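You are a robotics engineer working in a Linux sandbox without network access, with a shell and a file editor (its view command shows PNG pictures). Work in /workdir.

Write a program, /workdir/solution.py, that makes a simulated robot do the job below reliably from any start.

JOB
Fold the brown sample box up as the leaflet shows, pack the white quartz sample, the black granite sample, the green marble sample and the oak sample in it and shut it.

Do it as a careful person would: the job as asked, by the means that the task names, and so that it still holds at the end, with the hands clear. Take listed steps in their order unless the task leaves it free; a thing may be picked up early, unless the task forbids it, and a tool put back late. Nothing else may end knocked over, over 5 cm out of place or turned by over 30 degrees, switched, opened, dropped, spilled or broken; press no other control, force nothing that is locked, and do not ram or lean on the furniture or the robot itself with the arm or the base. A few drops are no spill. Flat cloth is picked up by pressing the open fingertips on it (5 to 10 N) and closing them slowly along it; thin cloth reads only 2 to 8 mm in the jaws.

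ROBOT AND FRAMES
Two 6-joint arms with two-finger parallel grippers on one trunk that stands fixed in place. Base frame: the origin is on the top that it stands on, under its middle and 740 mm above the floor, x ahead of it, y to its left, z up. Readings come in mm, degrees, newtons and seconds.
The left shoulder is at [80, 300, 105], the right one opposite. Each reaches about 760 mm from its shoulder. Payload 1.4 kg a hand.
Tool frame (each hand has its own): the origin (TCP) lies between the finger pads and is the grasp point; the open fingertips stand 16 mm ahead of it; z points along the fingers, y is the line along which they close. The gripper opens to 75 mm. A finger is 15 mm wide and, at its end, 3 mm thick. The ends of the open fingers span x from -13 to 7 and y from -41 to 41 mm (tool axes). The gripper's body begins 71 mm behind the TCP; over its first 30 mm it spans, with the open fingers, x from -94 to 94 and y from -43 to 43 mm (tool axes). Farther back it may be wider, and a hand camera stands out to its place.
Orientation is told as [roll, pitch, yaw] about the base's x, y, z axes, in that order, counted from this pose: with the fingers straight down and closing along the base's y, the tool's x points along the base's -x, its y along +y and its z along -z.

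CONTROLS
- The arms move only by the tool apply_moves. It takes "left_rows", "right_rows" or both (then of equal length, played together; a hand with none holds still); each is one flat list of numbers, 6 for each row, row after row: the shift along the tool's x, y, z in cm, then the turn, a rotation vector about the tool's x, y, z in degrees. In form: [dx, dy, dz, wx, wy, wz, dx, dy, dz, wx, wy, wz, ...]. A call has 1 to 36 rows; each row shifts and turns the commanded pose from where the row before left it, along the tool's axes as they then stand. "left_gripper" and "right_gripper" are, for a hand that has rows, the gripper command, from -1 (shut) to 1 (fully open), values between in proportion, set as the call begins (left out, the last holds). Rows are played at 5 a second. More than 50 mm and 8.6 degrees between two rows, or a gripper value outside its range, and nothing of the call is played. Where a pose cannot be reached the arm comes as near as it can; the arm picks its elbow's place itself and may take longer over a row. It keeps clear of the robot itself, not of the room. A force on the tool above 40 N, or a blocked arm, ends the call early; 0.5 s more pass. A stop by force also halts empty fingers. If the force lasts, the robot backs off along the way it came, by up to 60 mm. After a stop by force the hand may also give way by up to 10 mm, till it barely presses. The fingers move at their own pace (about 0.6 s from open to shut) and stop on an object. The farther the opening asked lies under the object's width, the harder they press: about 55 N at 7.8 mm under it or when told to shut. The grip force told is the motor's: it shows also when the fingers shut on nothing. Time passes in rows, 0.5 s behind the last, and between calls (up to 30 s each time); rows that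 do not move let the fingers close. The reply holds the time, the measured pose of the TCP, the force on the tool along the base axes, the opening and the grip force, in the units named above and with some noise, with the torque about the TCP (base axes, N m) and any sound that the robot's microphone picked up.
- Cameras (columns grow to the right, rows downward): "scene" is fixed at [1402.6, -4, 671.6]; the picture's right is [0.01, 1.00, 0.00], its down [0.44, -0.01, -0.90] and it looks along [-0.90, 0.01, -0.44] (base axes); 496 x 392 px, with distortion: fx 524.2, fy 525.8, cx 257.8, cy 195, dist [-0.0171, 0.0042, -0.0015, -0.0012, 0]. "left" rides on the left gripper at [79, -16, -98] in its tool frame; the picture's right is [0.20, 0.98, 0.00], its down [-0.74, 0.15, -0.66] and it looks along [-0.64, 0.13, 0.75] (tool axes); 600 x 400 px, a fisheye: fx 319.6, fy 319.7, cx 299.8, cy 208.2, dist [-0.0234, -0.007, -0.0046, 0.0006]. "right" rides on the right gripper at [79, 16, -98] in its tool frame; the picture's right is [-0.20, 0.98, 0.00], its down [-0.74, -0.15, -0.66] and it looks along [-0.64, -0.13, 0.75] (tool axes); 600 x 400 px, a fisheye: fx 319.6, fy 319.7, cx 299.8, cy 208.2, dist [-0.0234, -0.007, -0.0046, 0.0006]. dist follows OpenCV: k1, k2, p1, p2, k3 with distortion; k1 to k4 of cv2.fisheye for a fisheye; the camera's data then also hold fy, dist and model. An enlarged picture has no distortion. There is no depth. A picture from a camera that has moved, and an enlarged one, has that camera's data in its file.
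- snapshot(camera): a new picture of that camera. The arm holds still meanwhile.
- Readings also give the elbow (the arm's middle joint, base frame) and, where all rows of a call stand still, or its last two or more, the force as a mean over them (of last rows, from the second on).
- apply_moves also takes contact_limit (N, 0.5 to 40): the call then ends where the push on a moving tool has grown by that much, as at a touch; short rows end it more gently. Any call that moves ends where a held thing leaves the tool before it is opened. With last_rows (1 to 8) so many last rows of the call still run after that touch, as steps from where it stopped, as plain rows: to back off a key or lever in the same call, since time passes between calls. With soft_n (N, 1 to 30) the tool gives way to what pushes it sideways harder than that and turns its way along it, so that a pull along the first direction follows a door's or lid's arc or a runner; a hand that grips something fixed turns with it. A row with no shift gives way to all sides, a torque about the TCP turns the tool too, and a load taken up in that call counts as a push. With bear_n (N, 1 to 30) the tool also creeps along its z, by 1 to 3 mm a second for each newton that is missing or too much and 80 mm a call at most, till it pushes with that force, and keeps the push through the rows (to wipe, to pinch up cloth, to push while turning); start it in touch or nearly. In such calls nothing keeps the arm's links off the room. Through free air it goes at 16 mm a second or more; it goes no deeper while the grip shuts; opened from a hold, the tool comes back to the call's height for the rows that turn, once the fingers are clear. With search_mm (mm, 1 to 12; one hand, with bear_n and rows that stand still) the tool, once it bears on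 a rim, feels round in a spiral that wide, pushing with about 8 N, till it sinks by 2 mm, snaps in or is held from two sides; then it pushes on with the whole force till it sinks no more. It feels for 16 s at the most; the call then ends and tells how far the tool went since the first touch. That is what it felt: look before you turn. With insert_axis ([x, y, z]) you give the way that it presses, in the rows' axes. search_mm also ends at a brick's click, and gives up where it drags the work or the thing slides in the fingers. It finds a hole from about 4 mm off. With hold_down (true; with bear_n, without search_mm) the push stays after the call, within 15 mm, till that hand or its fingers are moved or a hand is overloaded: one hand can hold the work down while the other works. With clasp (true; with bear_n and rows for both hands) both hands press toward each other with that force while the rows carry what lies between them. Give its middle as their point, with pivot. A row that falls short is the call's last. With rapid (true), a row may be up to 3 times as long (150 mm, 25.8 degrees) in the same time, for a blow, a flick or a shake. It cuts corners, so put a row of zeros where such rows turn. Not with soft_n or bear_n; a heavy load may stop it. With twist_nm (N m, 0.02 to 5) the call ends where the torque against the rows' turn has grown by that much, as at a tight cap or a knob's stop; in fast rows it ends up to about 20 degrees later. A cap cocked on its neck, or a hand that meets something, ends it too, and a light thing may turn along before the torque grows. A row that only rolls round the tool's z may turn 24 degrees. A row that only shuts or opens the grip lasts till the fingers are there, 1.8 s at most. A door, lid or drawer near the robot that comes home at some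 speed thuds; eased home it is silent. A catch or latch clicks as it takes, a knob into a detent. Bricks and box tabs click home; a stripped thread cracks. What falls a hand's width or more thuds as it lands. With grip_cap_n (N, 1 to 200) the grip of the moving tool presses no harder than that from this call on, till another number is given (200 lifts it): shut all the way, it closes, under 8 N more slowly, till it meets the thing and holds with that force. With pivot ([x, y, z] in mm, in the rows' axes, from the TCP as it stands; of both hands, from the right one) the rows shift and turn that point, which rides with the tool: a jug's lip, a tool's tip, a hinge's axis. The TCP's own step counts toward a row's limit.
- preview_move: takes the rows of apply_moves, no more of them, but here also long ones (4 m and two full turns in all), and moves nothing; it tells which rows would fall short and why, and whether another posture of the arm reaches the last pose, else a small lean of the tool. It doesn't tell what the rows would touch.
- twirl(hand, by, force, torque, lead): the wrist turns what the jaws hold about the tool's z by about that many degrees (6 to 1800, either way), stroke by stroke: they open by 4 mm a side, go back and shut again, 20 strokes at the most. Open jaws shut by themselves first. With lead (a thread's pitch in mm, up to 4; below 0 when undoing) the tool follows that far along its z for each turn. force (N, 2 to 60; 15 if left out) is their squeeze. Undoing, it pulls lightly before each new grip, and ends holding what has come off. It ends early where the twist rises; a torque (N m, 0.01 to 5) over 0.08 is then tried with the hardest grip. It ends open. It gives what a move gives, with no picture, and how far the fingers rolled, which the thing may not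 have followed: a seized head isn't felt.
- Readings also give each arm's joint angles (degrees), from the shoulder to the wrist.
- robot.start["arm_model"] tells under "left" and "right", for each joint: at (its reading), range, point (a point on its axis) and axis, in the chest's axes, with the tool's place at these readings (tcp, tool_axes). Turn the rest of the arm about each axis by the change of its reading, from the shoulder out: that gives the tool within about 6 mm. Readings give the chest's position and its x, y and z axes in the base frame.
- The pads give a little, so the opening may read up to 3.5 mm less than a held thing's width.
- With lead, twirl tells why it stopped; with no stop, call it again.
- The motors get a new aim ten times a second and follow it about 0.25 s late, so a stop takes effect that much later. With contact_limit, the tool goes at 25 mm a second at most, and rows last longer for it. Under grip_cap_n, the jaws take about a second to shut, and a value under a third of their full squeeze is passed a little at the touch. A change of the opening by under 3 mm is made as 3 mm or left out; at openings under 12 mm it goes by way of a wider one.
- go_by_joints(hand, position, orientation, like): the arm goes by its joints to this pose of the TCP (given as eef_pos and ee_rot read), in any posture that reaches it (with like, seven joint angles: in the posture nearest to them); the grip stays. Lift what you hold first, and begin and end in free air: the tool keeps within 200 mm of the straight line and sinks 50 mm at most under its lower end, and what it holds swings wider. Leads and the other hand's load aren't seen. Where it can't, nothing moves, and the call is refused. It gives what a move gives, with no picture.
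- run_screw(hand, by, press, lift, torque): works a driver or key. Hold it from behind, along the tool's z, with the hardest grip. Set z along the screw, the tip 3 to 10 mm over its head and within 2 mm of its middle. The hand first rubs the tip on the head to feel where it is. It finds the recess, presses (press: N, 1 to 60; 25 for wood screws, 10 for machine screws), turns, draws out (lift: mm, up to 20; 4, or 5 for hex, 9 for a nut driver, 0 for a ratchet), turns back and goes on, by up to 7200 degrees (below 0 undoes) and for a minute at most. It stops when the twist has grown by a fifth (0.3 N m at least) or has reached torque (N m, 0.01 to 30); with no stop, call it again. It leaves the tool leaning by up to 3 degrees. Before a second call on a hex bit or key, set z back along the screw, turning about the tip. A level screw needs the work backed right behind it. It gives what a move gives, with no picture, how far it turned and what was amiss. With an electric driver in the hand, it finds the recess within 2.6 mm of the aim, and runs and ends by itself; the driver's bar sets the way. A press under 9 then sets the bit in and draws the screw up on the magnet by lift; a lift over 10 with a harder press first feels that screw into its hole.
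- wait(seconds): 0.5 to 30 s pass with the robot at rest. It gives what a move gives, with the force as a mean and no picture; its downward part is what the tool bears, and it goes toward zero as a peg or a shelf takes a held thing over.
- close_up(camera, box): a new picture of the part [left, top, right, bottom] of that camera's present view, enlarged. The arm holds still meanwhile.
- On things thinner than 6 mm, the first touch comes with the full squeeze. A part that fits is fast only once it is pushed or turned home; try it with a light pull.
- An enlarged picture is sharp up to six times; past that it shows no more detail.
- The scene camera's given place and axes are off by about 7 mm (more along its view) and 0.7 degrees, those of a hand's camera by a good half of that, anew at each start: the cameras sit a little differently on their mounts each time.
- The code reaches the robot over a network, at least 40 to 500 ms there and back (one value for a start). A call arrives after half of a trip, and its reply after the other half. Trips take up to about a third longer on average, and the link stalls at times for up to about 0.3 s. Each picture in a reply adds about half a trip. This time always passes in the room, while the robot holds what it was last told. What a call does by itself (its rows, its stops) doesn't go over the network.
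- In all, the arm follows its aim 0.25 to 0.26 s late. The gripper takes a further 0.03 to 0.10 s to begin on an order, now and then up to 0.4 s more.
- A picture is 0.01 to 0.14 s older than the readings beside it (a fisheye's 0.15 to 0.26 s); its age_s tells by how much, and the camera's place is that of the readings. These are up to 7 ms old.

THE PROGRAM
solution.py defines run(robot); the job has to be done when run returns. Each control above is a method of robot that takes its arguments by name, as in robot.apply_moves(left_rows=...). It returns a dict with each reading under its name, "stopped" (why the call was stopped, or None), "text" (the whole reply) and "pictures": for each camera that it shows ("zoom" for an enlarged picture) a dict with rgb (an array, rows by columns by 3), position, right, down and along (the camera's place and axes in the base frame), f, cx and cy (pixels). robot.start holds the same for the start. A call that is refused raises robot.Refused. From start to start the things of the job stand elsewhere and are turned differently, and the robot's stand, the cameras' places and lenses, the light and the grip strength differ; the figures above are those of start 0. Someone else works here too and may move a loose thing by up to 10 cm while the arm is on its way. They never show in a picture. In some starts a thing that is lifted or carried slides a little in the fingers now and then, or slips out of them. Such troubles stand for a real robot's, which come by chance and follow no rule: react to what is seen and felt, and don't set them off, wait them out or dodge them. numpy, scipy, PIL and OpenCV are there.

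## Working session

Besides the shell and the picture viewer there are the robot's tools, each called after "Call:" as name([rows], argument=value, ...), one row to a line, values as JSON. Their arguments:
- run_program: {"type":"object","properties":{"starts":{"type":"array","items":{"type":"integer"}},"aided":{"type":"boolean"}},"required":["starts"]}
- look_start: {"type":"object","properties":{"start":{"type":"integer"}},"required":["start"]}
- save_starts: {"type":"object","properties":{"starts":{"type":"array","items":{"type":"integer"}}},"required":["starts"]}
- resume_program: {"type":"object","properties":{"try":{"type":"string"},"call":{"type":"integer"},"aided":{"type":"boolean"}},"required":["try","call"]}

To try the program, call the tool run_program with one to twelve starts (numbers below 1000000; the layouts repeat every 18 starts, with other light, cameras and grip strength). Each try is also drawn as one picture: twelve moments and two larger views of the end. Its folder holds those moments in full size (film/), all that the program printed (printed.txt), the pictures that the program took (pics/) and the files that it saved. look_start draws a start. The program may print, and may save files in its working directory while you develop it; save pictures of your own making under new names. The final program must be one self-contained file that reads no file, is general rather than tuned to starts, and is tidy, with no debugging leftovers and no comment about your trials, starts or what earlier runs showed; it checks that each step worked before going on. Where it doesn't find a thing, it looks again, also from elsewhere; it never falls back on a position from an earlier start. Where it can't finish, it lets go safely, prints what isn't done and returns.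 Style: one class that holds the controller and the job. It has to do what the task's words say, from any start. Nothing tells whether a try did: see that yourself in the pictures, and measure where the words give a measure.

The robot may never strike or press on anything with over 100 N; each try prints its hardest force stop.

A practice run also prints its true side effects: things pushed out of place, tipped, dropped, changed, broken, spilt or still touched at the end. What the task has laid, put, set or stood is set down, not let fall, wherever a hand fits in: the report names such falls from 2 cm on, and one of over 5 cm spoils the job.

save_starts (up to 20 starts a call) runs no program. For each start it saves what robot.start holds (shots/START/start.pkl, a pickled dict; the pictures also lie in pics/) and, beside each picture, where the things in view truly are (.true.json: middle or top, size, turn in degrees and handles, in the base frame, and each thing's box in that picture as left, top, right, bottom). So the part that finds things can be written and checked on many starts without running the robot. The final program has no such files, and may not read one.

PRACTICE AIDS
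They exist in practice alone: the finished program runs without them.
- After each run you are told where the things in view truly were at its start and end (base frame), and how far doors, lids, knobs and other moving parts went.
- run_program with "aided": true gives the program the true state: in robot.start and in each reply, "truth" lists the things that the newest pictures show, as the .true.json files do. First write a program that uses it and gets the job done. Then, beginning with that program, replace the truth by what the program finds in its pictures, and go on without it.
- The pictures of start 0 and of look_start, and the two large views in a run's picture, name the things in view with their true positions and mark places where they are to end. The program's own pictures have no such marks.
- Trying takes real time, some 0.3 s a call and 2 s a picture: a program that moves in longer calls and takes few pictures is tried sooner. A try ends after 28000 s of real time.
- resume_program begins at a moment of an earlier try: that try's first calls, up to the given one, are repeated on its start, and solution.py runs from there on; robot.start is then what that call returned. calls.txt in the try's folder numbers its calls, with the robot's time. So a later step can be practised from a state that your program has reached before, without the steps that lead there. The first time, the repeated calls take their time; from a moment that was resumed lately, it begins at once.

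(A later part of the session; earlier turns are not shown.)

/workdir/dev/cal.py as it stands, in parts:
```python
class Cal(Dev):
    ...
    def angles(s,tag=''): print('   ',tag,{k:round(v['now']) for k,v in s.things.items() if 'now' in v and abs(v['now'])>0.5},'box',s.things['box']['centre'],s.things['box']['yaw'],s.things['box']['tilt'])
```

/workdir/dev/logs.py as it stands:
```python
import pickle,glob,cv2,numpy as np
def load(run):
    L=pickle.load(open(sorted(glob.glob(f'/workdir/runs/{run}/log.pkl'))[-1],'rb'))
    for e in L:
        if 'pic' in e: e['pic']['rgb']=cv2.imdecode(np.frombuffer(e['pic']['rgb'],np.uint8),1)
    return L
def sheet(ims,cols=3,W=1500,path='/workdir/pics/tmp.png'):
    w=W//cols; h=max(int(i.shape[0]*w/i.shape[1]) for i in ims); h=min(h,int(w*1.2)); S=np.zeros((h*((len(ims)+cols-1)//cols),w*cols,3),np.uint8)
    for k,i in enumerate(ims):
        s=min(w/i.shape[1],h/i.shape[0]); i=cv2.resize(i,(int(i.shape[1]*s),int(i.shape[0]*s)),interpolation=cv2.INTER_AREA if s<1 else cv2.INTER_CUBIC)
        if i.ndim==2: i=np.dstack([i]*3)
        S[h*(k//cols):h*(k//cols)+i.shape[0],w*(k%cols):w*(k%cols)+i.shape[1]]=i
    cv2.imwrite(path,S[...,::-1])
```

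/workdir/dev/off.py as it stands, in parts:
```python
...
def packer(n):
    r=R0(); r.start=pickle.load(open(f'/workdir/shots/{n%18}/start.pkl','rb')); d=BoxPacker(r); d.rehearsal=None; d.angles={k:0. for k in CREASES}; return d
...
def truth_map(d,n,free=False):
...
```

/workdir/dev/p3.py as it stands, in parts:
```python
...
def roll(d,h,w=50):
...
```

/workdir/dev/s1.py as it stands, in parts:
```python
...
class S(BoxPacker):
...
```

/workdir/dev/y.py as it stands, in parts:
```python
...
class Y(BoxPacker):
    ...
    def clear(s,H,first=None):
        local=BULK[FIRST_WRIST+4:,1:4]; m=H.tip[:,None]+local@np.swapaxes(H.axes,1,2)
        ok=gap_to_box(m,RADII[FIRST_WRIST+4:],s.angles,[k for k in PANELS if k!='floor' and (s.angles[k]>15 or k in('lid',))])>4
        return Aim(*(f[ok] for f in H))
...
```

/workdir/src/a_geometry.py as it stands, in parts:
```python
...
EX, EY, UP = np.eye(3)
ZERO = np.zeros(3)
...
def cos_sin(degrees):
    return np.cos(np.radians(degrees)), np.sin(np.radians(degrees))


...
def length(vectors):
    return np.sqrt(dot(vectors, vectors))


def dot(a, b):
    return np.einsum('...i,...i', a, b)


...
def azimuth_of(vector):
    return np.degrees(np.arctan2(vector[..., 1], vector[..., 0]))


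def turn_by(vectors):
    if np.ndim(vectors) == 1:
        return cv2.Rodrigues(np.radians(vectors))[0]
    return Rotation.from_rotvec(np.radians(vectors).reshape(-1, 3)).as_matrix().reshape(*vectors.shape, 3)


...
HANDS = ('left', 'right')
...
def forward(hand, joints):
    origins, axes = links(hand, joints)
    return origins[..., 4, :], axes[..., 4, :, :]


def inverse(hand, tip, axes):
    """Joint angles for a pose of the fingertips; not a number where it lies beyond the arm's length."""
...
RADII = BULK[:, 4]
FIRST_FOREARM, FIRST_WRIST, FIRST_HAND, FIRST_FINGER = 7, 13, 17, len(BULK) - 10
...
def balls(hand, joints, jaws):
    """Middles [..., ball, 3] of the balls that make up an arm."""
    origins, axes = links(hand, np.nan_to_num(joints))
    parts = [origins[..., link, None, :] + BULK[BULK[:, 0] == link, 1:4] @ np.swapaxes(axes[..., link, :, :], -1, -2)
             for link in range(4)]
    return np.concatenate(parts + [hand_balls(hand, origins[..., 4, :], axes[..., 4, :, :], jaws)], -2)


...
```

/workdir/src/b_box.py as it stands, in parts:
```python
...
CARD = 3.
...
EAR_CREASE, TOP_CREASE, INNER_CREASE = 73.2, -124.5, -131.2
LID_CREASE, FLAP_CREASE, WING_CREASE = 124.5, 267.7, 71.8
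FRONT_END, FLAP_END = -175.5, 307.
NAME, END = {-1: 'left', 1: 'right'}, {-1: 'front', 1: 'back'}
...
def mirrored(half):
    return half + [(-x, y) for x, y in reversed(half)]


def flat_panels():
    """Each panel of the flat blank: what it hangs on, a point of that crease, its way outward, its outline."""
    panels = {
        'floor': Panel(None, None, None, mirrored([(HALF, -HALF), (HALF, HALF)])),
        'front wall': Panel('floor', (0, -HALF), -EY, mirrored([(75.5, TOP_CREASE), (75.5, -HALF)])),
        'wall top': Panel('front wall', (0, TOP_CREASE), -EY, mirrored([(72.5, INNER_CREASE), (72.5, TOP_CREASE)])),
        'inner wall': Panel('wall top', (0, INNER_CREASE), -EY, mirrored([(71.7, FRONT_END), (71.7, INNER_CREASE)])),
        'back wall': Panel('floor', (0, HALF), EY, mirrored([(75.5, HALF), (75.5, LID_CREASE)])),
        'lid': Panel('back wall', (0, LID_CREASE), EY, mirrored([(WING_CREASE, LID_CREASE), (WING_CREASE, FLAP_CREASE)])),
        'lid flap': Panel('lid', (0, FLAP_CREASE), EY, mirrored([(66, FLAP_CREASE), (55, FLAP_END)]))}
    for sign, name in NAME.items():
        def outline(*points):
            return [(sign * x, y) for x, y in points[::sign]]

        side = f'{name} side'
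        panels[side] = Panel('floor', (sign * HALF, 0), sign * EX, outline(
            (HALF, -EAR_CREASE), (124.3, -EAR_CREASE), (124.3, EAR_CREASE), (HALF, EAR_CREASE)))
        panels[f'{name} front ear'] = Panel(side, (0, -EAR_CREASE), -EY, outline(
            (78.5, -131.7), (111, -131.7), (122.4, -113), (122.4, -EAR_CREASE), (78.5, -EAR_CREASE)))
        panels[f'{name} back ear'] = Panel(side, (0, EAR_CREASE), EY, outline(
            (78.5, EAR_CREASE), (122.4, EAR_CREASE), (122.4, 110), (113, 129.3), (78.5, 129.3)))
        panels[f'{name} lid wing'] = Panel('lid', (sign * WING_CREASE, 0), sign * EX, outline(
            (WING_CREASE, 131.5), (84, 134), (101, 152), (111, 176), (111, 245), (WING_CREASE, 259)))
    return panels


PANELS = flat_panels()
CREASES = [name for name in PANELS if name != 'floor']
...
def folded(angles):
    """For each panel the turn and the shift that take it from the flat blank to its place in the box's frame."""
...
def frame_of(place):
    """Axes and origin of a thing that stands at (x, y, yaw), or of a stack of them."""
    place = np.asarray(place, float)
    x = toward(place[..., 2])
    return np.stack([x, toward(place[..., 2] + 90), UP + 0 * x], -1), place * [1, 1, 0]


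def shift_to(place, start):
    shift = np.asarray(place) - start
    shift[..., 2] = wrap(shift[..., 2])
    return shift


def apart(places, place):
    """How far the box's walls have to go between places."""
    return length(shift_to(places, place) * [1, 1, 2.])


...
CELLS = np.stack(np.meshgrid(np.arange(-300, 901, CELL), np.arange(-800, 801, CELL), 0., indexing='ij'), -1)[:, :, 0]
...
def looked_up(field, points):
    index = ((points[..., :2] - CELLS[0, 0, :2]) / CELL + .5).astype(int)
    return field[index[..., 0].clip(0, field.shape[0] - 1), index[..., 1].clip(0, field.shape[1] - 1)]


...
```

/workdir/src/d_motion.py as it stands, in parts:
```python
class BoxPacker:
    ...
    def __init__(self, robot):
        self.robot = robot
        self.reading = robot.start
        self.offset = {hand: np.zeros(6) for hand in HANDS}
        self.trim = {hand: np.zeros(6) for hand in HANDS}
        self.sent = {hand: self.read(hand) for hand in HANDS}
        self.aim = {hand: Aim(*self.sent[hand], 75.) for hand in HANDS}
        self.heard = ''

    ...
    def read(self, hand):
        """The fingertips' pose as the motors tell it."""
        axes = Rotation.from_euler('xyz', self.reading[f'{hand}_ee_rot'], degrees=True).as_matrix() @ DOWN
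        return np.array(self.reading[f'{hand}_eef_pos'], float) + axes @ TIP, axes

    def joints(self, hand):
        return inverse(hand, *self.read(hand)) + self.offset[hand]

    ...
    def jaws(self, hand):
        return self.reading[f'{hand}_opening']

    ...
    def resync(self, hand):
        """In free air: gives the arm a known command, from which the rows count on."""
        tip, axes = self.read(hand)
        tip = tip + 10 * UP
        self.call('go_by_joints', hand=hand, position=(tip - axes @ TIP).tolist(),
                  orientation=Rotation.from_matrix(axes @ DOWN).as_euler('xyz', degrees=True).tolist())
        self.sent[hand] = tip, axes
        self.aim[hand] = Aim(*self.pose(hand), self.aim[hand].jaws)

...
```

View /workdir/pics/tmp.png

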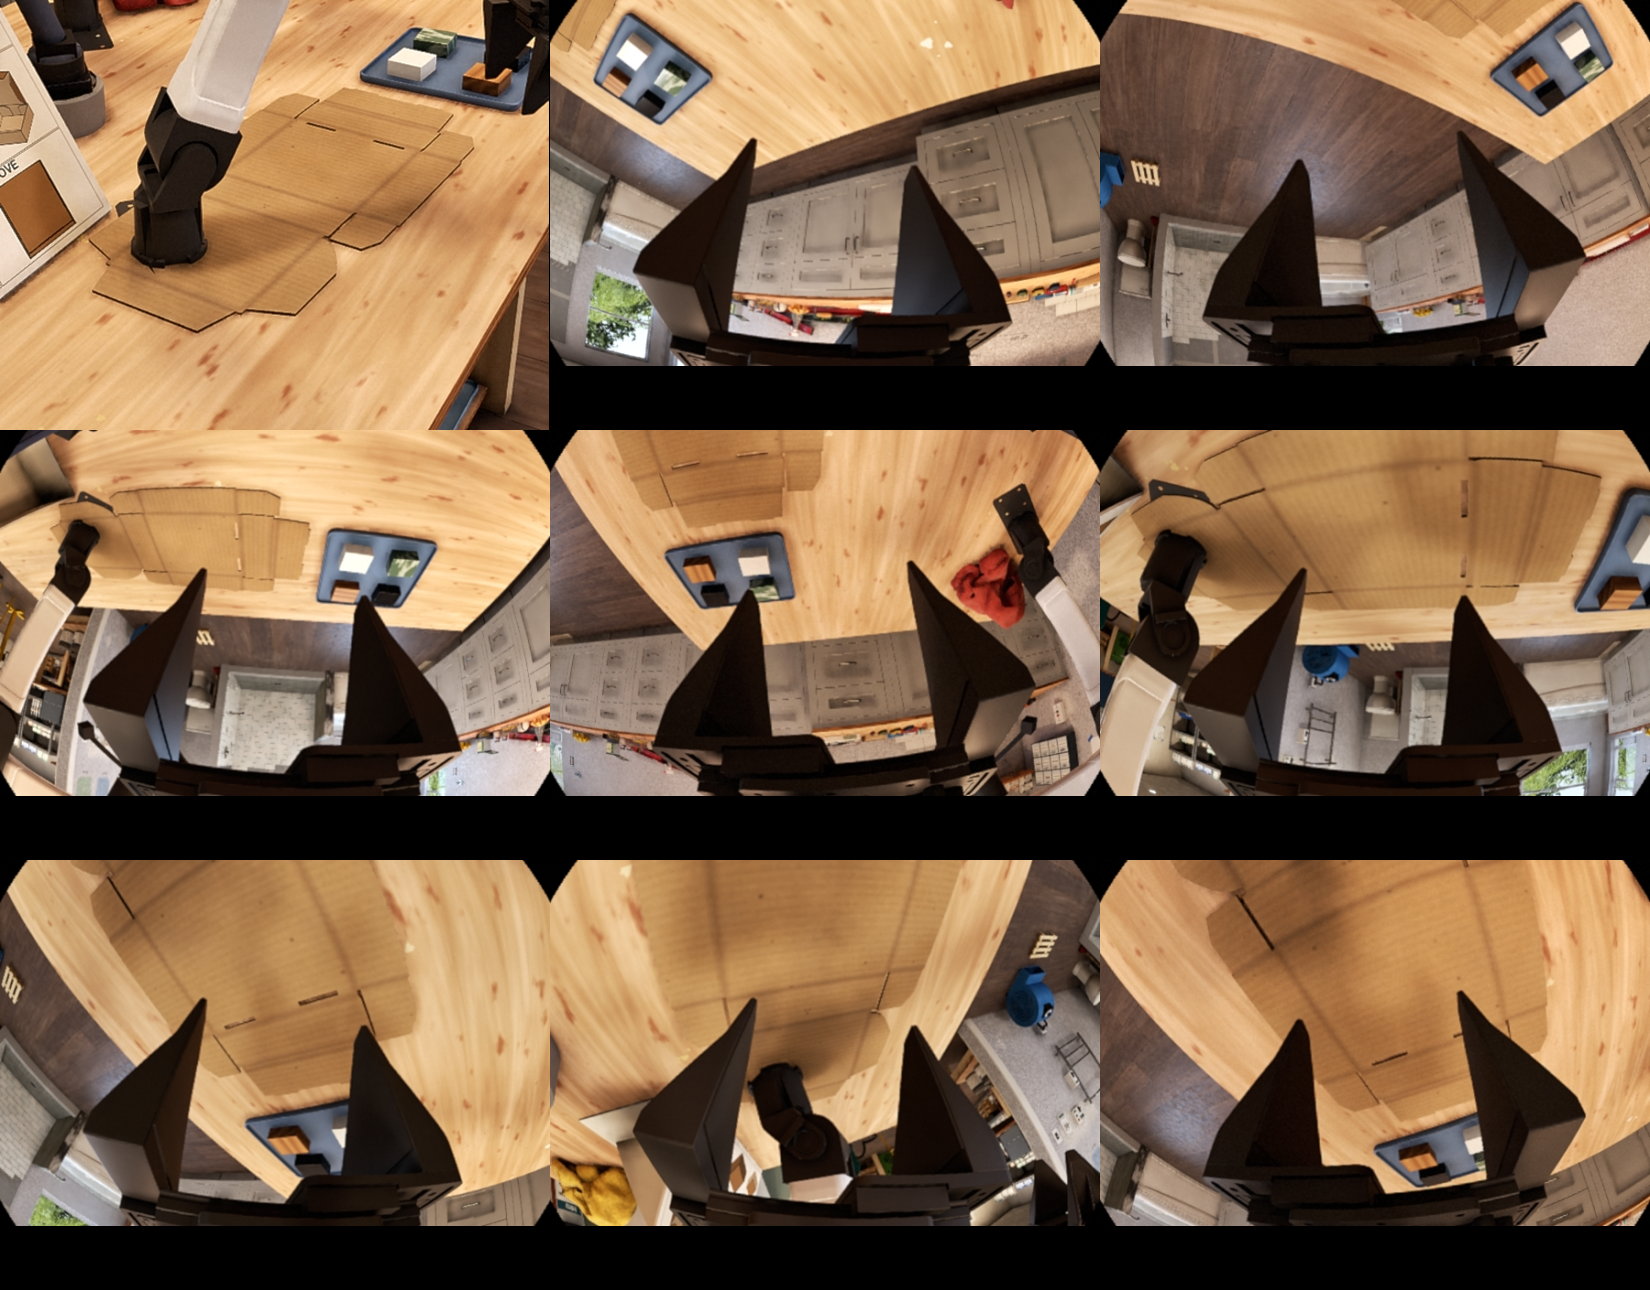

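```bash
cd /workdir; python3 - <<'E'
s=open('src/b_box.py').read()
s=s.replace("""-EY, mirrored([(71.7, FRONT_END), (71.7, INNER_CREASE)])),""","""-EY, mirrored([
            (26, FRONT_END), (26, TAB_END), (58, TAB_END), (58, FRONT_END), (71.7, FRONT_END), (71.7, INNER_CREASE)])),""")
s=s.replace("FRONT_END, FLAP_END = -175.5, 307.","FRONT_END, TAB_END, FLAP_END = -175.5, -178.7, 307.")
open('src/b_box.py','w').write(s)
E
cat > src/c_pictures.py <<'E'

# ------------------------------------------------------------------------------------ pictures

# A picture with its camera's name and joint angles, the camera's place and axes as seen from the fingertips,
# its edge maps, and which of its pixels are clear of the robot.
Shot = namedtuple('Shot', 'camera picture joints eye axes edges clear')
# Points on straight lines: their ways along them, and whether the line is a dark one or a step in colour.
Lines = namedtuple('Lines', 'points ways dark')
DIRECTIONS = np.arange(0, 180, 15)

# What is tracked, as one vector: the errors of both arms' joints and of the scene camera, the box's place,
# its creases' angles, and an error of the camera that holds for one picture only.
ERRORS = {'left': slice(0, 6), 'right': slice(6, 12), 'scene': slice(12, 18)}
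PLACE, ANGLES, JOLT = slice(18, 21), slice(21, 21 + len(CREASES)), slice(-6, None)
FIRST_DOUBTS = np.r_[[1.5, 1, 1, 1.5, 2, 2.5] * 2, 7, 7, 7, .7, .7, .7, 15, 15, 4, [.3] * len(CREASES), .7, .7, .7, .3, .3, .3]


def pixels(picture, rays):
    """Where rays, given along the camera's right, down and view, meet its picture."""
    x, y, z = np.moveaxis(rays, -1, 0)
    scale = 1 / np.maximum(z, 1)
    if picture.get('model') == 'fisheye':
        off = np.hypot(x, y) + 1e-9
        angle = np.minimum(np.arctan2(off, z), 1.4)
        scale = angle * np.polyval([*picture['dist'][::-1], 1], angle ** 2) / off
    return np.stack([picture['cx'] + picture['f'] * scale * x, picture['cy'] + picture.get('fy', picture['f']) * scale * y], -1)


def cells_of(image, spots):
    """The rows and columns of an image that lie nearest to these pixels."""
    return (spots[..., 1] + .5).clip(0, image.shape[-2] - 1).astype(int), (spots[..., 0] + .5).clip(0, image.shape[-1] - 1).astype(int)


def direction_across(ways):
    return np.round(azimuth_of(ways) / 15 + 6).astype(int) % len(DIRECTIONS)


def edge_maps(rgb):
    """How strongly [kind, direction, row, column] a picture shows a step in colour (0) and a dark line (1)."""
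    red, green, blue = np.log(np.moveaxis(rgb, -1, 0) + np.float32(12))
    tones = np.dstack([(red + green + blue) / 3, 1.25 * (red - blue), 4 * (green - .7 * red - .3 * blue)])
    y, x = np.mgrid[-9:10, -9:10]
    maps = np.zeros((2, len(DIRECTIONS), *red.shape), np.uint8)
    for index, (c, s) in enumerate(zip(*cos_sin(DIRECTIONS))):
        off, fade = x * c + y * s, np.exp(-(y * c - x * s) ** 2 / 24.5)
        step, bell = off * np.exp(-off ** 2 / 2.4) * fade, np.exp(-off ** 2 / 6.5) * fade
        line = bell * (off ** 2 - np.average(off ** 2, weights=bell))
        strength = np.stack([length(cv2.filter2D(tones, -1, step / abs(step).sum())) / .045,
                             cv2.filter2D(tones[..., 0], -1, line / abs(line).sum()).clip(0) / .0175])
        maps[:, index] = 255 * (strength / (strength + 1)) ** 2
    return maps


def softened(maps, reach):
    """Edge maps that forgive a miss of `reach` cells, and that count against a line where there is none."""
    disc = cv2.getStructuringElement(cv2.MORPH_ELLIPSE, (2 * reach + 1,) * 2)
    soft = np.array([[cv2.GaussianBlur(cv2.dilate(part, disc), (0, 0), reach) for part in kind] for kind in maps], np.float32) / 255
    return soft - .7 * soft.mean(1, keepdims=True) - .04


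def along_outline(corners, step):
    """Points spread along an outline's longer sides, and their ways."""
    corners = np.array([(x, y, 0.) for x, y in corners])
    for start, way in zip(corners, np.roll(corners, -1, 0) - corners):
        count = round(length(way) / step)
        for part in (np.arange(count) + .5) / max(count, 1):
            yield start + part * way, way / length(way)


def flat_lines():
    """The edges, creases and slots of the flat blank on both of its faces, and the panel that each point is on."""
    def on_crease(point, name):
        return name != 'floor' and abs((point[:2] - PANELS[name].crease) @ PANELS[name].outward[:2]) < .1

    rows = [((sign * x, -69.3, CARD), EX, True, 0) for sign in NAME for x in (31, 42, 53)]
    for index, (name, panel) in enumerate(PANELS.items()):
        for point, way in along_outline(panel.outline, 9):
            if not any(on_crease(point, child) for child in CREASES if PANELS[child].parent == name):
                rows += [(point + height * UP, way, on_crease(point, name), index) for height in (0, CARD)]
    *lines, owners = map(np.array, zip(*rows))
    return Lines(*lines), owners


FLAT_LINES, OWNERS = flat_lines()
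BOUNDS = np.array([(np.min(panel.outline, 0), np.max(panel.outline, 0)) for panel in PANELS.values()])


def box_lines(angles, eye):
    """The card's lines in the box's frame, and which of them an eye sees there."""
    axes, shifts = map(np.array, zip(*folded(angles).values()))
    points, ways = dot(axes[OWNERS], FLAT_LINES.points[:, None]) + shifts[OWNERS], dot(axes[OWNERS], FLAT_LINES.ways[:, None])
    flat = np.array([0] + [angles[name] for name in CREASES])[OWNERS] < 25
    lines = Lines(points, ways, FLAT_LINES.dark & flat)
    if eye is None:
        return lines, None
    starts, ends = (points - shifts[:, None]) @ axes, (eye - shifts[:, None]) @ axes
    share = (CARD / 2 - starts[..., 2]) / (ends - starts + 1e-9)[..., 2]
    met = (starts + share[..., None] * (ends - starts))[..., :2]
    hidden = (share > 0) & (share < 1) & (met > BOUNDS[:, :1] - .1).all(-1) & (met < BOUNDS[:, 1:] + .1).all(-1)
    return lines, ~hidden.any(0)
E
cat > src/e_see.py <<'E'

    # -------------------------------------------------------------------------------- seeing

    def state(self):
        return np.r_[(*self.offset.values(), self.place, [self.angles[name] for name in CREASES], np.zeros(6))]

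    def camera(self, shot, state=None):
        """The true place and axes of the camera that took a picture."""
        state = self.state() if state is None else state
        errors, jolt = state[ERRORS[shot.camera]], state[JOLT]
        if shot.camera == 'scene':
            return shot.eye + errors[:3], turn_by(errors[3:]) @ shot.axes
        tip, axes = forward(shot.camera, shot.joints + errors)
        axes = turn_by(jolt[3:]) @ axes
        return tip + jolt[:3] + axes @ (shot.eye + self.mount[shot.camera]), axes @ shot.axes

    def spots(self, shot, points, state=None):
        eye, axes = self.camera(shot, state)
        return pixels(shot.picture, (points - eye) @ axes)

    def shot_of(self, camera, picture):
        tip, axes = self.read(camera) if camera in HANDS else (ZERO, np.eye(3))
        shot = Shot(camera, picture, inverse(camera, tip, axes) if camera in HANDS else None, (picture['position'] - tip) @ axes,
                    axes.T @ np.stack([picture[key] for key in ('right', 'down', 'along')], 1),
                    edge_maps(picture['rgb']), np.zeros(picture['rgb'].shape[:2], np.uint8))
        shot.clear[4:-4, 4:-4] = 1
        if camera in HANDS:
            cv2.circle(shot.clear, (round(picture['cx']), round(picture['cy'])), 400, 0, 160)
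        eye, axes = self.camera(shot)
        for hand in HANDS:
            middles = balls(hand, self.joints(hand), self.jaws(hand))
            rays = (middles - eye) @ axes
            shown = (rays[:, 2] > .3 * length(rays)) & (length(rays) > 1.5 * RADII)
            if hand == camera:
                shown[FIRST_WRIST:FIRST_FINGER] = False
                shot.clear[330:] = 0
            sizes = picture['f'] * (RADII + 5) / length(rays)
            for (u, v), size in zip(pixels(picture, rays)[shown], sizes[shown]):
                cv2.circle(shot.clear, (round(u), round(v)), round(size), 0, -1)
        return shot

    def sighting(self, shot, state):
        """The card's lines as a picture should show them, and how much each point counts."""
        axes, origin = frame_of(state[PLACE])
        lines, seen = box_lines(dict(zip(CREASES, state[ANGLES])), (self.camera(shot, state)[0] - origin) @ axes)
        spots, ahead = self.spots(shot, np.stack([lines.points, lines.points + lines.ways]) @ axes.T + origin, state)
        return Lines(spots, ahead - spots, lines.dark), seen * shot.clear[cells_of(shot.clear, spots)] * length(ahead - spots).clip(max=1)

    def slopes(self, shot, state):
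        """How the pixels of the card's lines move with each tracked number: [point, 2, number]."""
        def spots(state):
            axes, origin = frame_of(state[PLACE])
            return self.spots(shot, box_lines(dict(zip(CREASES, state[ANGLES])), None)[0].points @ axes.T + origin, state)

        return np.stack([spots(state + .01 * unit) for unit in np.eye(len(state))], -1) / .01 - spots(state)[..., None] / .01

    def snapped(self, shot, state, slopes, reaches):
        """Draws the card's lines onto the edges nearby. Gives the state, how well it matches and what the picture tells."""
        start, prior = self.state(), np.linalg.inv(self.doubts)
        for reach in reaches:
            lines, weights = self.sighting(shot, state)
            used, offs = weights > 0, np.arange(-reach, reach + .1, .5)
            normals = (lines.ways[:, ::-1] * [-1, 1] / (length(lines.ways)[:, None] + 1e-9))[used]
            probes = lines.points[used, None] + normals[:, None] * offs[:, None]
            layers = (lines.dark * len(DIRECTIONS) + direction_across(lines.ways))[used, None] + 0 * offs
            found = ndimage.map_coordinates(shot.edges.reshape(-1, *shot.clear.shape), [layers, probes[..., 1], probes[..., 0]], float, 1)
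            found *= shot.clear[cells_of(shot.clear, probes)] / 255
            best = (found * np.exp(-(offs / reach) ** 2 / 2.9)).argmax(1)
            strength = found[np.arange(len(best)), best] * (abs(offs[best]) < reach) * weights[used]
            rows, step = dot(np.swapaxes(slopes[used], 1, 2), normals[:, None]), 0 * state
            for _ in range(4):
                trust = strength / (1 + ((offs[best] - rows @ step) / max(1, reach / 4)) ** 2) ** 1.5 / 4
                told = rows.T * trust @ rows
                step = np.linalg.solve(told + prior, rows.T @ (trust * offs[best]) + prior @ (start - state))
            state = state + step
        matched = strength @ np.exp(-(offs[best] - rows @ step) ** 2 / 2)
        return Fit(matched - (state - start) @ prior @ (state - start) / 2, matched / (weights.sum() + 10), state, told + prior)

    def aligned(self, shot):
        """The best fit of the box to a picture, sought among all states that the present doubts allow."""
        state = self.state()
        slopes, (lines, weights) = self.slopes(shot, state), self.sighting(shot, state)
        used = weights > 0
        guesses = np.random.default_rng(0).multivariate_normal(0 * state, 1.2 * self.doubts, 4000, method='cholesky')
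        cells = cells_of(shot.clear, lines.points[used] + np.moveaxis(slopes[used] @ guesses.T, -1, 0))
        soft = softened(shot.edges, 2) * shot.clear
        scores = soft[(lines.dark[used].astype(int), direction_across(lines.ways[used]), *cells)] @ weights[used]
        starts = [state, *(state + guesses[np.argsort(-scores)[:6]])]
        state = max((self.snapped(shot, start, slopes, (9, 6, 4)) for start in starts), key=lambda fit: fit.score).state
        return self.snapped(shot, state, self.slopes(shot, state), (4, 3, 3))

    def take_in(self, fit):
        self.offset = {camera: fit.state[part] for camera, part in ERRORS.items()}
        self.place, self.angles = fit.state[PLACE], dict(zip(CREASES, fit.state[ANGLES]))
        self.doubts[:-6, :-6] = np.linalg.inv(fit.certainty)[:-6, :-6]

    def outline_scores(self, shot, lines, middle, reach, cell, yaws):
        """How well level lines match a picture [yaw, x, y], with their frame at each cell of a square around `middle`."""
        count, rim = int(reach / cell), int(length(lines.points[:, :2]).max() / cell) + 1
        steps = cell * np.arange(-count - rim, count + rim + 1)
        grid = np.stack(np.meshgrid(middle[0] + steps, middle[1] + steps, 0., indexing='ij'), -1)[:, :, 0]
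        edges = np.array([[cv2.dilate(part, np.ones((3, 3))) for part in kind] for kind in shot.edges])
        scores, heights = np.zeros((len(yaws), 2 * count + 1, 2 * count + 1), np.float32), np.round(lines.points[:, 2] / 8)
        for height in np.unique(heights):
            level = Lines(*(field[heights == height] for field in lines))
            spots, along_x, along_y = self.spots(shot, grid + level.points[:, 2].mean() * UP + np.array([ZERO, EX, EY])[:, None, None])
            ways = np.array([c * (along_x - spots) + s * (along_y - spots) for c, s in zip(*cos_sin(DIRECTIONS))])
            cells = cells_of(shot.clear, spots)
            maps = softened(edges[(slice(None), direction_across(ways), *cells)], 1) * shot.clear[cells] * length(ways).clip(max=1).astype(np.float32)
            for score, yaw in zip(scores, yaws):
                corners = np.round(level.points @ turn_by(yaw * UP).T / cell).astype(int) + rim
                directions = np.round((azimuth_of(level.ways) + yaw) / 15).astype(int) % len(DIRECTIONS)
                for (x, y, _), direction, dark in zip(corners, directions, level.dark):
                    score += maps[int(dark), direction, x:x + 2 * count + 1, y:y + 2 * count + 1]
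        return scores
E
python3 - <<'E'
s=open('/workdir/src/c_pictures.py').read()
s=s.replace("DIRECTIONS = np.arange","Fit = namedtuple('Fit', 'score match state certainty')\nDIRECTIONS = np.arange")
open('/workdir/src/c_pictures.py','w').write(s)
s=open('/workdir/src/d_motion.py').read()
s=s.replace("""        self.offset = {hand: np.zeros(6) for hand in HANDS}
""","""        self.offset = {camera: np.zeros(6) for camera in ERRORS}
        self.mount = {hand: ZERO for hand in HANDS}
        self.place, self.angles = np.array([-999., 0, 0]), dict.fromkeys(CREASES, 0.)
        self.doubts = np.diag(FIRST_DOUBTS ** 2)
        self.samples = {}
        self.to_thing = self.to_tall = self.to_void = np.full(CELLS.shape[:2], 999.)
        self.worker, self.holding, self.level, self.rehearsal = None, None, 0., None
""")
open('/workdir/src/d_motion.py','w').write(s)
E
cat > dev/t_v.py <<'E'
exec(open('/workdir/dev/off.py').read())
from logs import load,sheet
def shots_of(d,L):
    out=[]
    for e in L:
        d.reading=e['reading']; out.append(d.shot_of(e['tag'].split()[-1],e['pic']))
    return out
def overlay(d,shot,state=None,sc=1):
    im=shot.picture['rgb'].copy(); im[shot.clear==0]=im[shot.clear==0]//2+np.array([0,60,0],np.uint8)
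    im=cv2.resize(im,None,fx=sc,fy=sc,interpolation=cv2.INTER_CUBIC)
    l,w=d.sighting(shot,d.state() if state is None else state)
    for (u,v),k in zip(l.points[w>0],l.dark[w>0]): cv2.circle(im,(int(((u+.5)*sc-.5)*8),int(((v+.5)*sc-.5)*8)),6,(255,0,0) if k else (0,0,255),-1,shift=3)
    return im
if __name__=='__main__':
  for n in eval('['+sys.argv[1]+']'):
    d=packer(n); L=load(f'060_start{n}'); t=time.time(); S=shots_of(d,L); b=L[0]['things']['box']; tp=np.array([*b['centre'][:2],b['yaw']]); print(n,'true',tp,'%.2fs a shot'%((time.time()-t)/len(S)))
    lines,seen=box_lines(d.angles,999*UP); m=FLAT_LINES.points[:,2]>1; lines=Lines(*(f[m] for f in lines)); print(m.sum())
    yaws=np.arange(-180,180,3.); tot=0
    for s in S[:5]:
        t=time.time(); sc=d.outline_scores(s,lines,(250,0),400,5,yaws); k=np.unravel_index(sc.argmax(),sc.shape); p=np.array([250+5*(k[1]-80),5*(k[2]-80),yaws[k[0]]])
        wide=ndimage.maximum_filter(sc,(3,9,9),mode='wrap'); ti=(int(round((tp[2]+180)/3))%120,int(round((tp[0]-250)/5+80)),int(round(tp[1]/5+80)))
        print('  ',s.camera,'best %.1f'%sc.max(),shift_to(p,tp),'at true %.1f'%wide[ti],'%.1fs'%(time.time()-t)); tot=tot+wide
    k=np.unravel_index(tot.argmax(),tot.shape); p=np.array([250+5*(k[1]-80),5*(k[2]-80),yaws[k[0]]]); G=np.stack(np.meshgrid(yaws,250+5*np.arange(-80,81),5*np.arange(-80,81),indexing='ij'),-1)[...,[1,2,0]]
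    print('  SUM %.1f'%tot.max(),shift_to(p,tp),'second %.1f'%tot[apart(G,tp)>90].max())
E
OMP_NUM_THREADS=1 python3 dev/t_v.py 0,3,5 > /tmp/a.txt 2>&1 & OMP_NUM_THREADS=1 python3 dev/t_v.py 7,9,13; wait; cat /tmp/a.txt
```

```text
7 true [ 158. -195.  139.] 0.54s a shot
391
   scene best 42.7 [ 217. -195.   -1.] at true 19.0 0.7s
   left best 32.4 [312. 565. -97.] at true 0.0 0.6s
   right best 23.5 [472. 145.  -7.] at true 0.0 0.6s
   left best 43.1 [ 12. -10.  -1.] at true 43.1 0.6s
   right best 23.0 [312.  15. 173.] at true 7.0 0.6s
  SUM 90.4 [ 282. -205.   -7.] second 90.4
9 true [307. -93.  17.] 0.58s a shot
391
   scene best 44.1 [  8. -37.  -2.] at true 35.2 0.6s
   left best 25.7 [138. 408.  25.] at true 4.2 0.6s
   right best 22.8 [ 188. -307.  115.] at true 20.7 0.6s
   left best 27.2 [-2. 58.  4.] at true 19.1 0.7s
   right best 47.9 [ 3.  8. -2.] at true 47.9 0.7s
  SUM 136.3 [ 18. -12.   1.] second 111.6
13 true [174. -13.  -3.] 0.49s a shot
391
   scene best 58.0 [11.  3.  0.] at true 58.0 0.6s
   left best 29.7 [301. 413. -84.] at true 0.0 0.6s
   right best 18.0 [ 106. -352.   12.] at true 0.0 0.5s
   left best 29.1 [  1. -17.   3.] at true 29.1 0.6s
   right best 28.2 [  6. 228.  -3.] at true 26.6 0.6s
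  SUM 114.4 [-9.  3.  0.] second 101.3
0 true [181. -24.  44.] 0.50s a shot
391
   scene best 48.3 [-21.  19.   1.] at true 48.3 0.6s
   left best 27.6 [434. 324.  85.] at true 0.5 0.8s
   right best 24.3 [ 319. -156.  -89.] at true 1.3 0.7s
   left best 24.0 [4. 9. 1.] at true 24.0 0.9s
   right best 34.0 [-6. 19. -2.] at true 34.0 0.7s
  SUM 108.1 [-6. -1.  1.] second 103.0
3 true [ 250. -185.  131.] 0.54s a shot
391
   scene best 39.9 [  10.   35. -179.] at true 30.5 0.6s
   left best 24.7 [205. 565. -86.] at true 2.9 0.6s
   right best 24.2 [ 260. -185.    7.] at true 9.3 0.8s
   left best 44.8 [15. 10.  1.] at true 44.8 0.7s
   right best 31.0 [ 160.  130. -179.] at true 27.7 0.6s
  SUM 135.9 [  30.   30. -179.] second 135.9
5 true [ 244.   43. -115.] 0.47s a shot
391
   scene best 27.8 [-229.  352.   40.] at true 21.6 0.7s
   left best 26.2 [196. 357. 124.] at true 13.2 0.5s
   right best 20.7 [ 116. -263.   94.] at true 17.8 0.6s
   left best 29.8 [-9.  2.  1.] at true 29.8 0.6s
   right best 55.4 [ 1. 12. -2.] at true 55.4 0.6s
  SUM 137.8 [-9. -8. -2.] second 98.6
```

```bash
cd /workdir; cat > dev/t_w.py <<'E'
exec(open('/workdir/dev/t_v.py').read().split("if __name__")[0])
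G=np.stack(np.meshgrid(np.arange(700,-200,-3.),np.arange(600,-600,-3.),0.,indexing='ij'),-1)[:,:,0]
ims=[]
for n in (7,3,0,5):
    d=packer(n); L=load(f'060_start{n}'); S=shots_of(d,L[:5])
    for s in (S[0],S[3],S[4]):
        sp=d.spots(s,G).astype(np.float32); w=cv2.remap(s.picture['rgb'],sp[...,0],sp[...,1],cv2.INTER_LINEAR)*s.clear[cells_of(s.clear,sp)][...,None]; ims.append(w)
sheet(ims,3,1500)
E
python3 dev/t_w.py
```

```text
(no output)
```

View /workdir/pics/tmp.png

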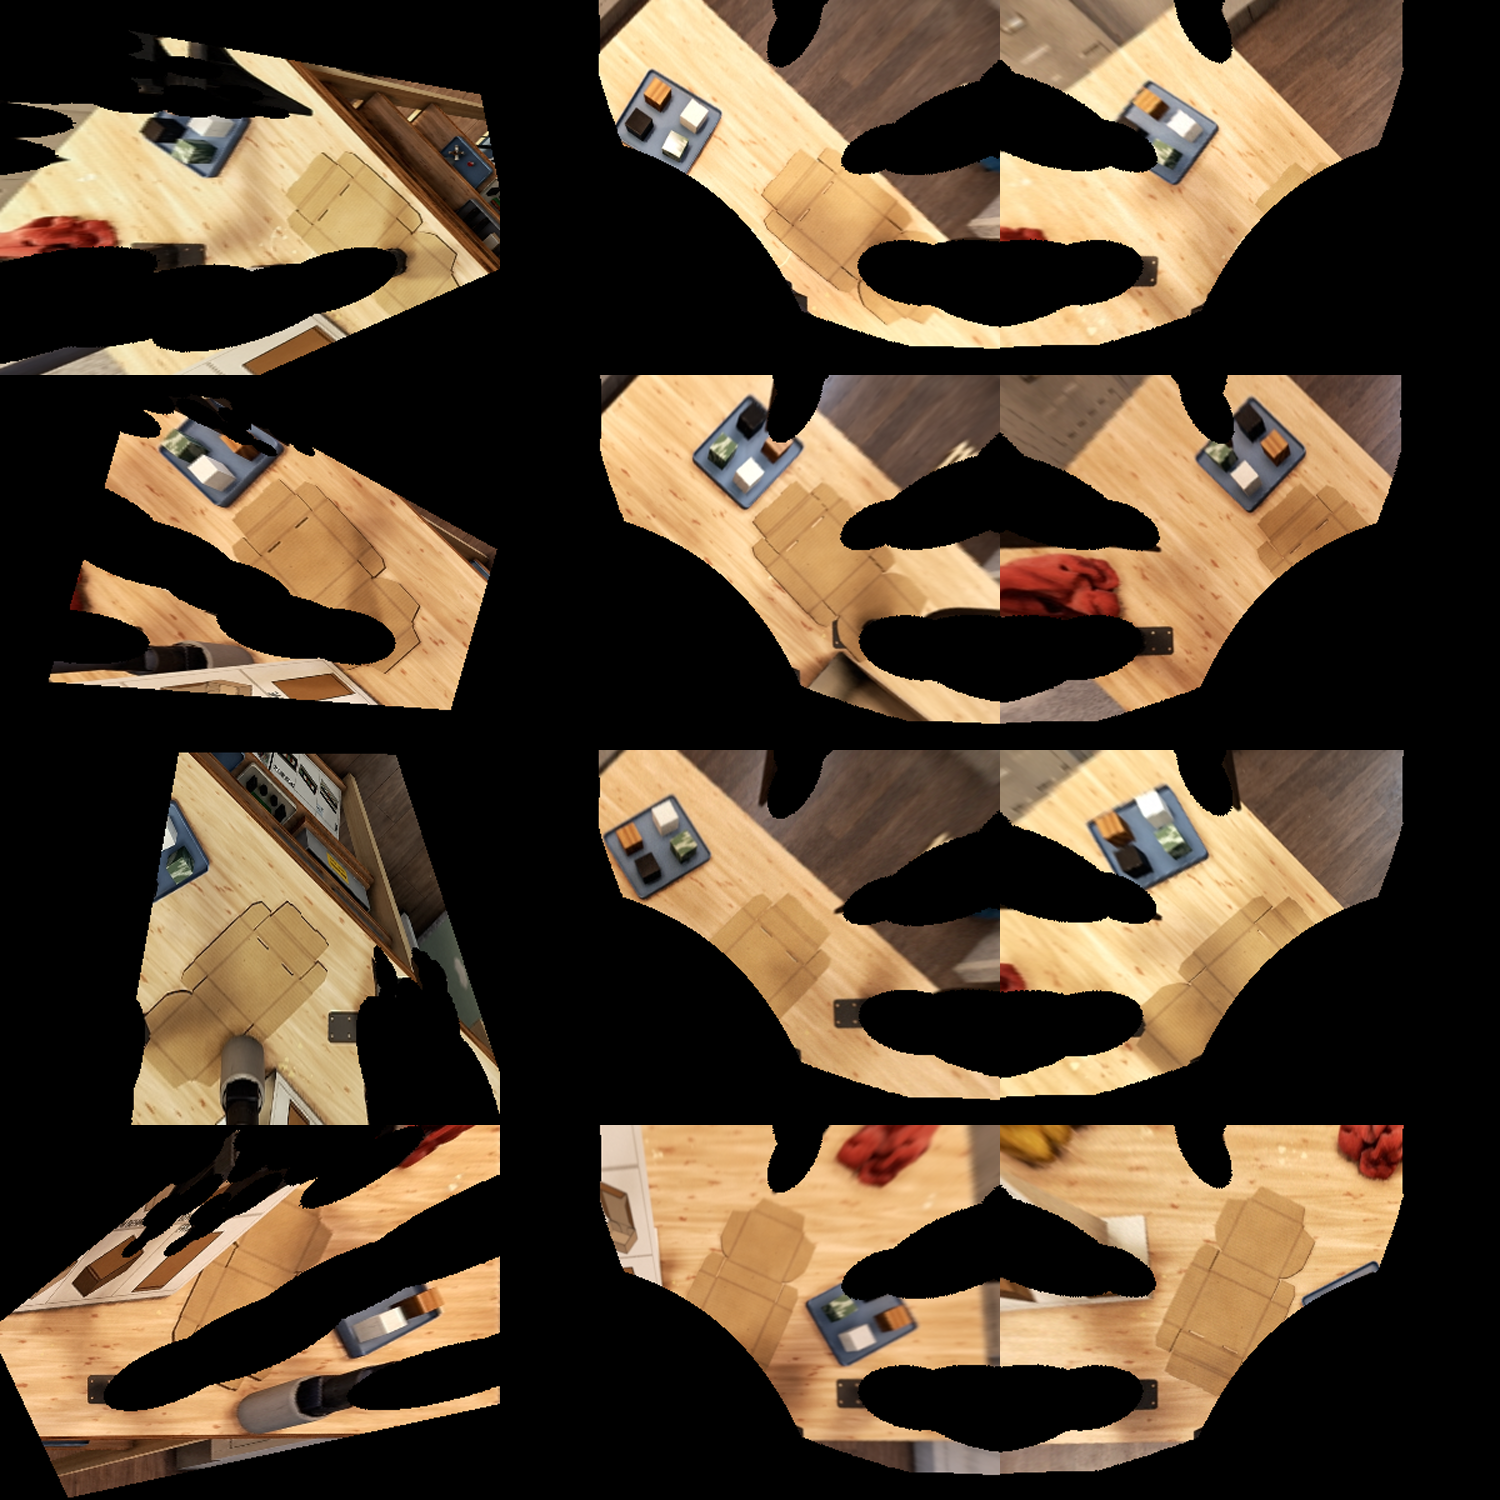

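```bash
cd /workdir; cat > dev/t_w.py <<'E'
exec(open('/workdir/dev/t_v.py').read().split("if __name__")[0])
G=np.stack(np.meshgrid(np.arange(700,-200,-3.),np.arange(600,-600,-3.),0.,indexing='ij'),-1)[:,:,0]
# colour statistics: log brightness, log(R/B), log(R/G) for wood, card, tray, floor, cabinet, leaflet
def f(im):
    r,g,b=np.log(np.moveaxis(cv2.GaussianBlur(im,(0,0),1.5),-1,0)+12.); return np.dstack([(r+g+b)/3,r-b,r-g])
for n in (0,3,5,7,9,13):
    d=packer(n); L=load(f'060_start{n}'); S=shots_of(d,L[:5]); truth_map(d,n); T=d.T
    for s in S:
        sp=d.spots(s,G); c=cells_of(s.clear,sp); F=f(s.picture['rgb'])[c]; ok=s.clear[c]>0
        B,o=frame_of(d.place); p=(G-o)@B
        card=(abs(p[...,0])<60)&(abs(p[...,1]-60)<190); near=(abs(p[...,0])<150)&(abs(p[...,1]-60)<270)
        wood=~near&(looked_up(d.to_thing,G)>50)&(looked_up(d.to_void,G)>50)&(length(G-[250,0,0])<300)
        void=(looked_up(d.to_void,G)<-50)&(length(G-[250,0,0])<450); tray=(looked_up(d.to_thing,G)<-8)&(looked_up(d.to_tall,G)>0); tall=looked_up(d.to_tall,G)<-20
        o=f'{n} {s.camera:5s} '
        for k,m in (('wood',wood),('card',card),('void',void),('tray',tray),('tall',tall)):
            m=m&ok
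            o+=f'{k} '+(' '.join('%5.2f'%v for v in np.median(F[m],0)) if m.sum()>100 else ' '*17)+' | '
        print(o)
E
python3 dev/t_w.py
```

```text
0 scene wood  5.22  0.42  0.13 | card  4.89  0.69  0.24 | void  4.20  0.44  0.22 | tray  4.57 -0.19 -0.16 | tall                   | 
0 left  wood  5.34  0.51  0.20 | card                   | void  4.52  0.43  0.25 | tray  4.93 -0.03 -0.02 | tall                   | 
0 right wood  5.38  0.45  0.14 | card                   | void  4.66  0.41  0.23 | tray  4.92  0.01 -0.09 | tall                   | 
0 left  wood  5.19  0.55  0.22 | card  5.00  0.76  0.28 | void  4.40  0.45  0.26 | tray  4.73  0.01  0.00 | tall                   | 
0 right wood  5.32  0.48  0.16 | card  5.00  0.72  0.26 | void  4.71  0.31  0.18 | tray  4.93 -0.11 -0.09 | tall                   | 
3 scene wood  5.12  0.60  0.25 | card  4.96  0.80  0.31 | void  5.13  0.65  0.27 | tray  4.92  0.27  0.19 | tall                   | 
3 left  wood  5.32  0.48  0.18 | card                   | void  4.60  0.36  0.21 | tray  5.00  0.00 -0.01 | tall                   | 
3 right wood                   | card                   | void  5.06  0.55  0.27 | tray  4.82  0.06  0.02 | tall                   | 
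3 left  wood  5.25  0.57  0.22 | card  5.06  0.73  0.28 | void  5.19  0.40  0.19 | tray  4.98 -0.08 -0.05 | tall                   | 
3 right wood  5.15  0.63  0.25 | card  4.78  0.90  0.39 | void  5.20  0.50  0.22 | tray  4.65  0.00  0.02 | tall                   | 
5 scene wood  4.88  0.53  0.23 | card  5.02  0.80  0.32 | void                   | tray  4.92  0.13  0.06 | tall  5.15  0.35  0.17 | 
5 left  wood  5.20  0.57  0.22 | card  4.94  0.79  0.31 | void                   | tray                   | tall  5.17  0.26  0.12 | 
5 right wood  5.28  0.52  0.19 | card  5.01  0.76  0.29 | void                   | tray                   | tall                   | 
5 left  wood  5.06  0.66  0.28 | card  4.99  0.79  0.31 | void                   | tray  4.70 -0.04 -0.01 | tall  5.38  0.19  0.10 | 
5 right wood  5.19  0.56  0.23 | card  5.01  0.75  0.28 | void                   | tray                   | tall  5.18  0.33  0.14 | 
7 scene wood  5.27  0.39  0.13 | card  5.16  0.58  0.16 | void  4.12  0.91  0.40 | tray  5.17  0.19  0.06 | tall                   | 
7 left  wood  5.48  0.28  0.04 | card                   | void  4.68  0.44  0.26 | tray  5.21 -0.07 -0.02 | tall                   | 
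7 right wood  5.38  0.42  0.16 | card                   | void  4.69  0.56  0.31 | tray  5.12 -0.09 -0.03 | tall                   | 
7 left  wood  5.44  0.35  0.10 | card  5.11  0.70  0.27 | void  4.62  0.44  0.26 | tray  5.06 -0.03 -0.00 | tall                   | 
7 right wood  5.33  0.48  0.18 | card                   | void  4.63  0.51  0.29 | tray  5.09 -0.03 -0.01 | tall                   | 
9 scene wood  5.32  0.43  0.15 | card  5.12  0.64  0.21 | void  5.27  0.47  0.17 | tray  4.46  0.16  0.02 | tall                   | 
9 left  wood  5.48  0.25  0.05 | card                   | void  4.66  0.36  0.19 | tray  5.22  0.07  0.01 | tall                   | 
9 right wood                   | card  5.16  0.66  0.23 | void  5.26  0.51  0.21 | tray  4.93 -0.01 -0.01 | tall                   | 
9 left  wood  5.26  0.45  0.16 | card  5.29  0.54  0.15 | void  4.63  0.37  0.20 | tray  5.26  0.14  0.02 | tall                   | 
9 right wood  5.17  0.58  0.23 | card  5.01  0.75  0.27 | void  5.22  0.46  0.19 | tray  4.76 -0.06 -0.03 | tall                   | 
13 scene wood  5.33  0.40  0.14 | card  5.14  0.63  0.20 | void  4.38  0.33  0.23 | tray  5.11 -0.02  0.01 | tall  5.30  0.11  0.05 | 
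13 left  wood  5.44  0.28  0.08 | card                   | void                   | tray                   | tall  5.40  0.15  0.05 | 
13 right wood  5.37  0.40  0.15 | card                   | void                   | tray  4.92  0.04  0.03 | tall  5.28  0.33  0.12 | 
13 left  wood  5.39  0.44  0.14 | card  4.97  0.75  0.29 | void                   | tray  5.10  0.05  0.02 | tall  5.36  0.15  0.05 | 
13 right wood  5.26  0.44  0.16 | card  5.09  0.67  0.22 | void                   | tray                   | tall  5.35  0.15  0.07 | 
```

```bash
cd /workdir; cat > dev/t_w.py <<'E'
exec(open('/workdir/dev/t_v.py').read().split("if __name__")[0])
G=np.stack(np.meshgrid(np.arange(750,-200,-5.),np.arange(700,-600,-5.),0.,indexing='ij'),-1)[:,:,0]
def f(im):
    r,g,b=np.log(np.moveaxis(cv2.GaussianBlur(im,(0,0),2),-1,0)+12.); return np.dstack([(r+g+b)/3,r-b,r-g])
ims=[]
for n in (5,13,0,7):
    d=packer(n); L=load(f'060_start{n}'); S=shots_of(d,L[1:5])
    for s in S:
        sp=d.spots(s,G); c=cells_of(s.clear,sp); F=f(s.picture['rgb'])[c]; ok=s.clear[c]>0
        W=F[...,1]+1.0*(F[...,0]-5.22); ref=np.percentile(W[ok],90); print(n,s.camera,round(ref,2))
        im=cv2.applyColorMap(((W-ref+.6)/.7*255).clip(0,255).astype(np.uint8),cv2.COLORMAP_JET)[...,::-1]*ok[...,None]
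        ims+=[(s.picture['rgb'][c]*ok[...,None]).astype(np.uint8),im.astype(np.uint8)]
sheet(ims,6,1800)
E
python3 dev/t_w.py | tr '\n' ';'
```

```text
5 left 0.56;5 right 0.59;5 left 0.61;5 right 0.62;13 left 0.44;13 right 0.61;13 left 0.62;13 right 0.53;0 left 0.67;0 right 0.6;0 left 0.57;0 right 0.61;7 left 0.57;7 right 0.58;7 left 0.62;7 right 0.61;
```

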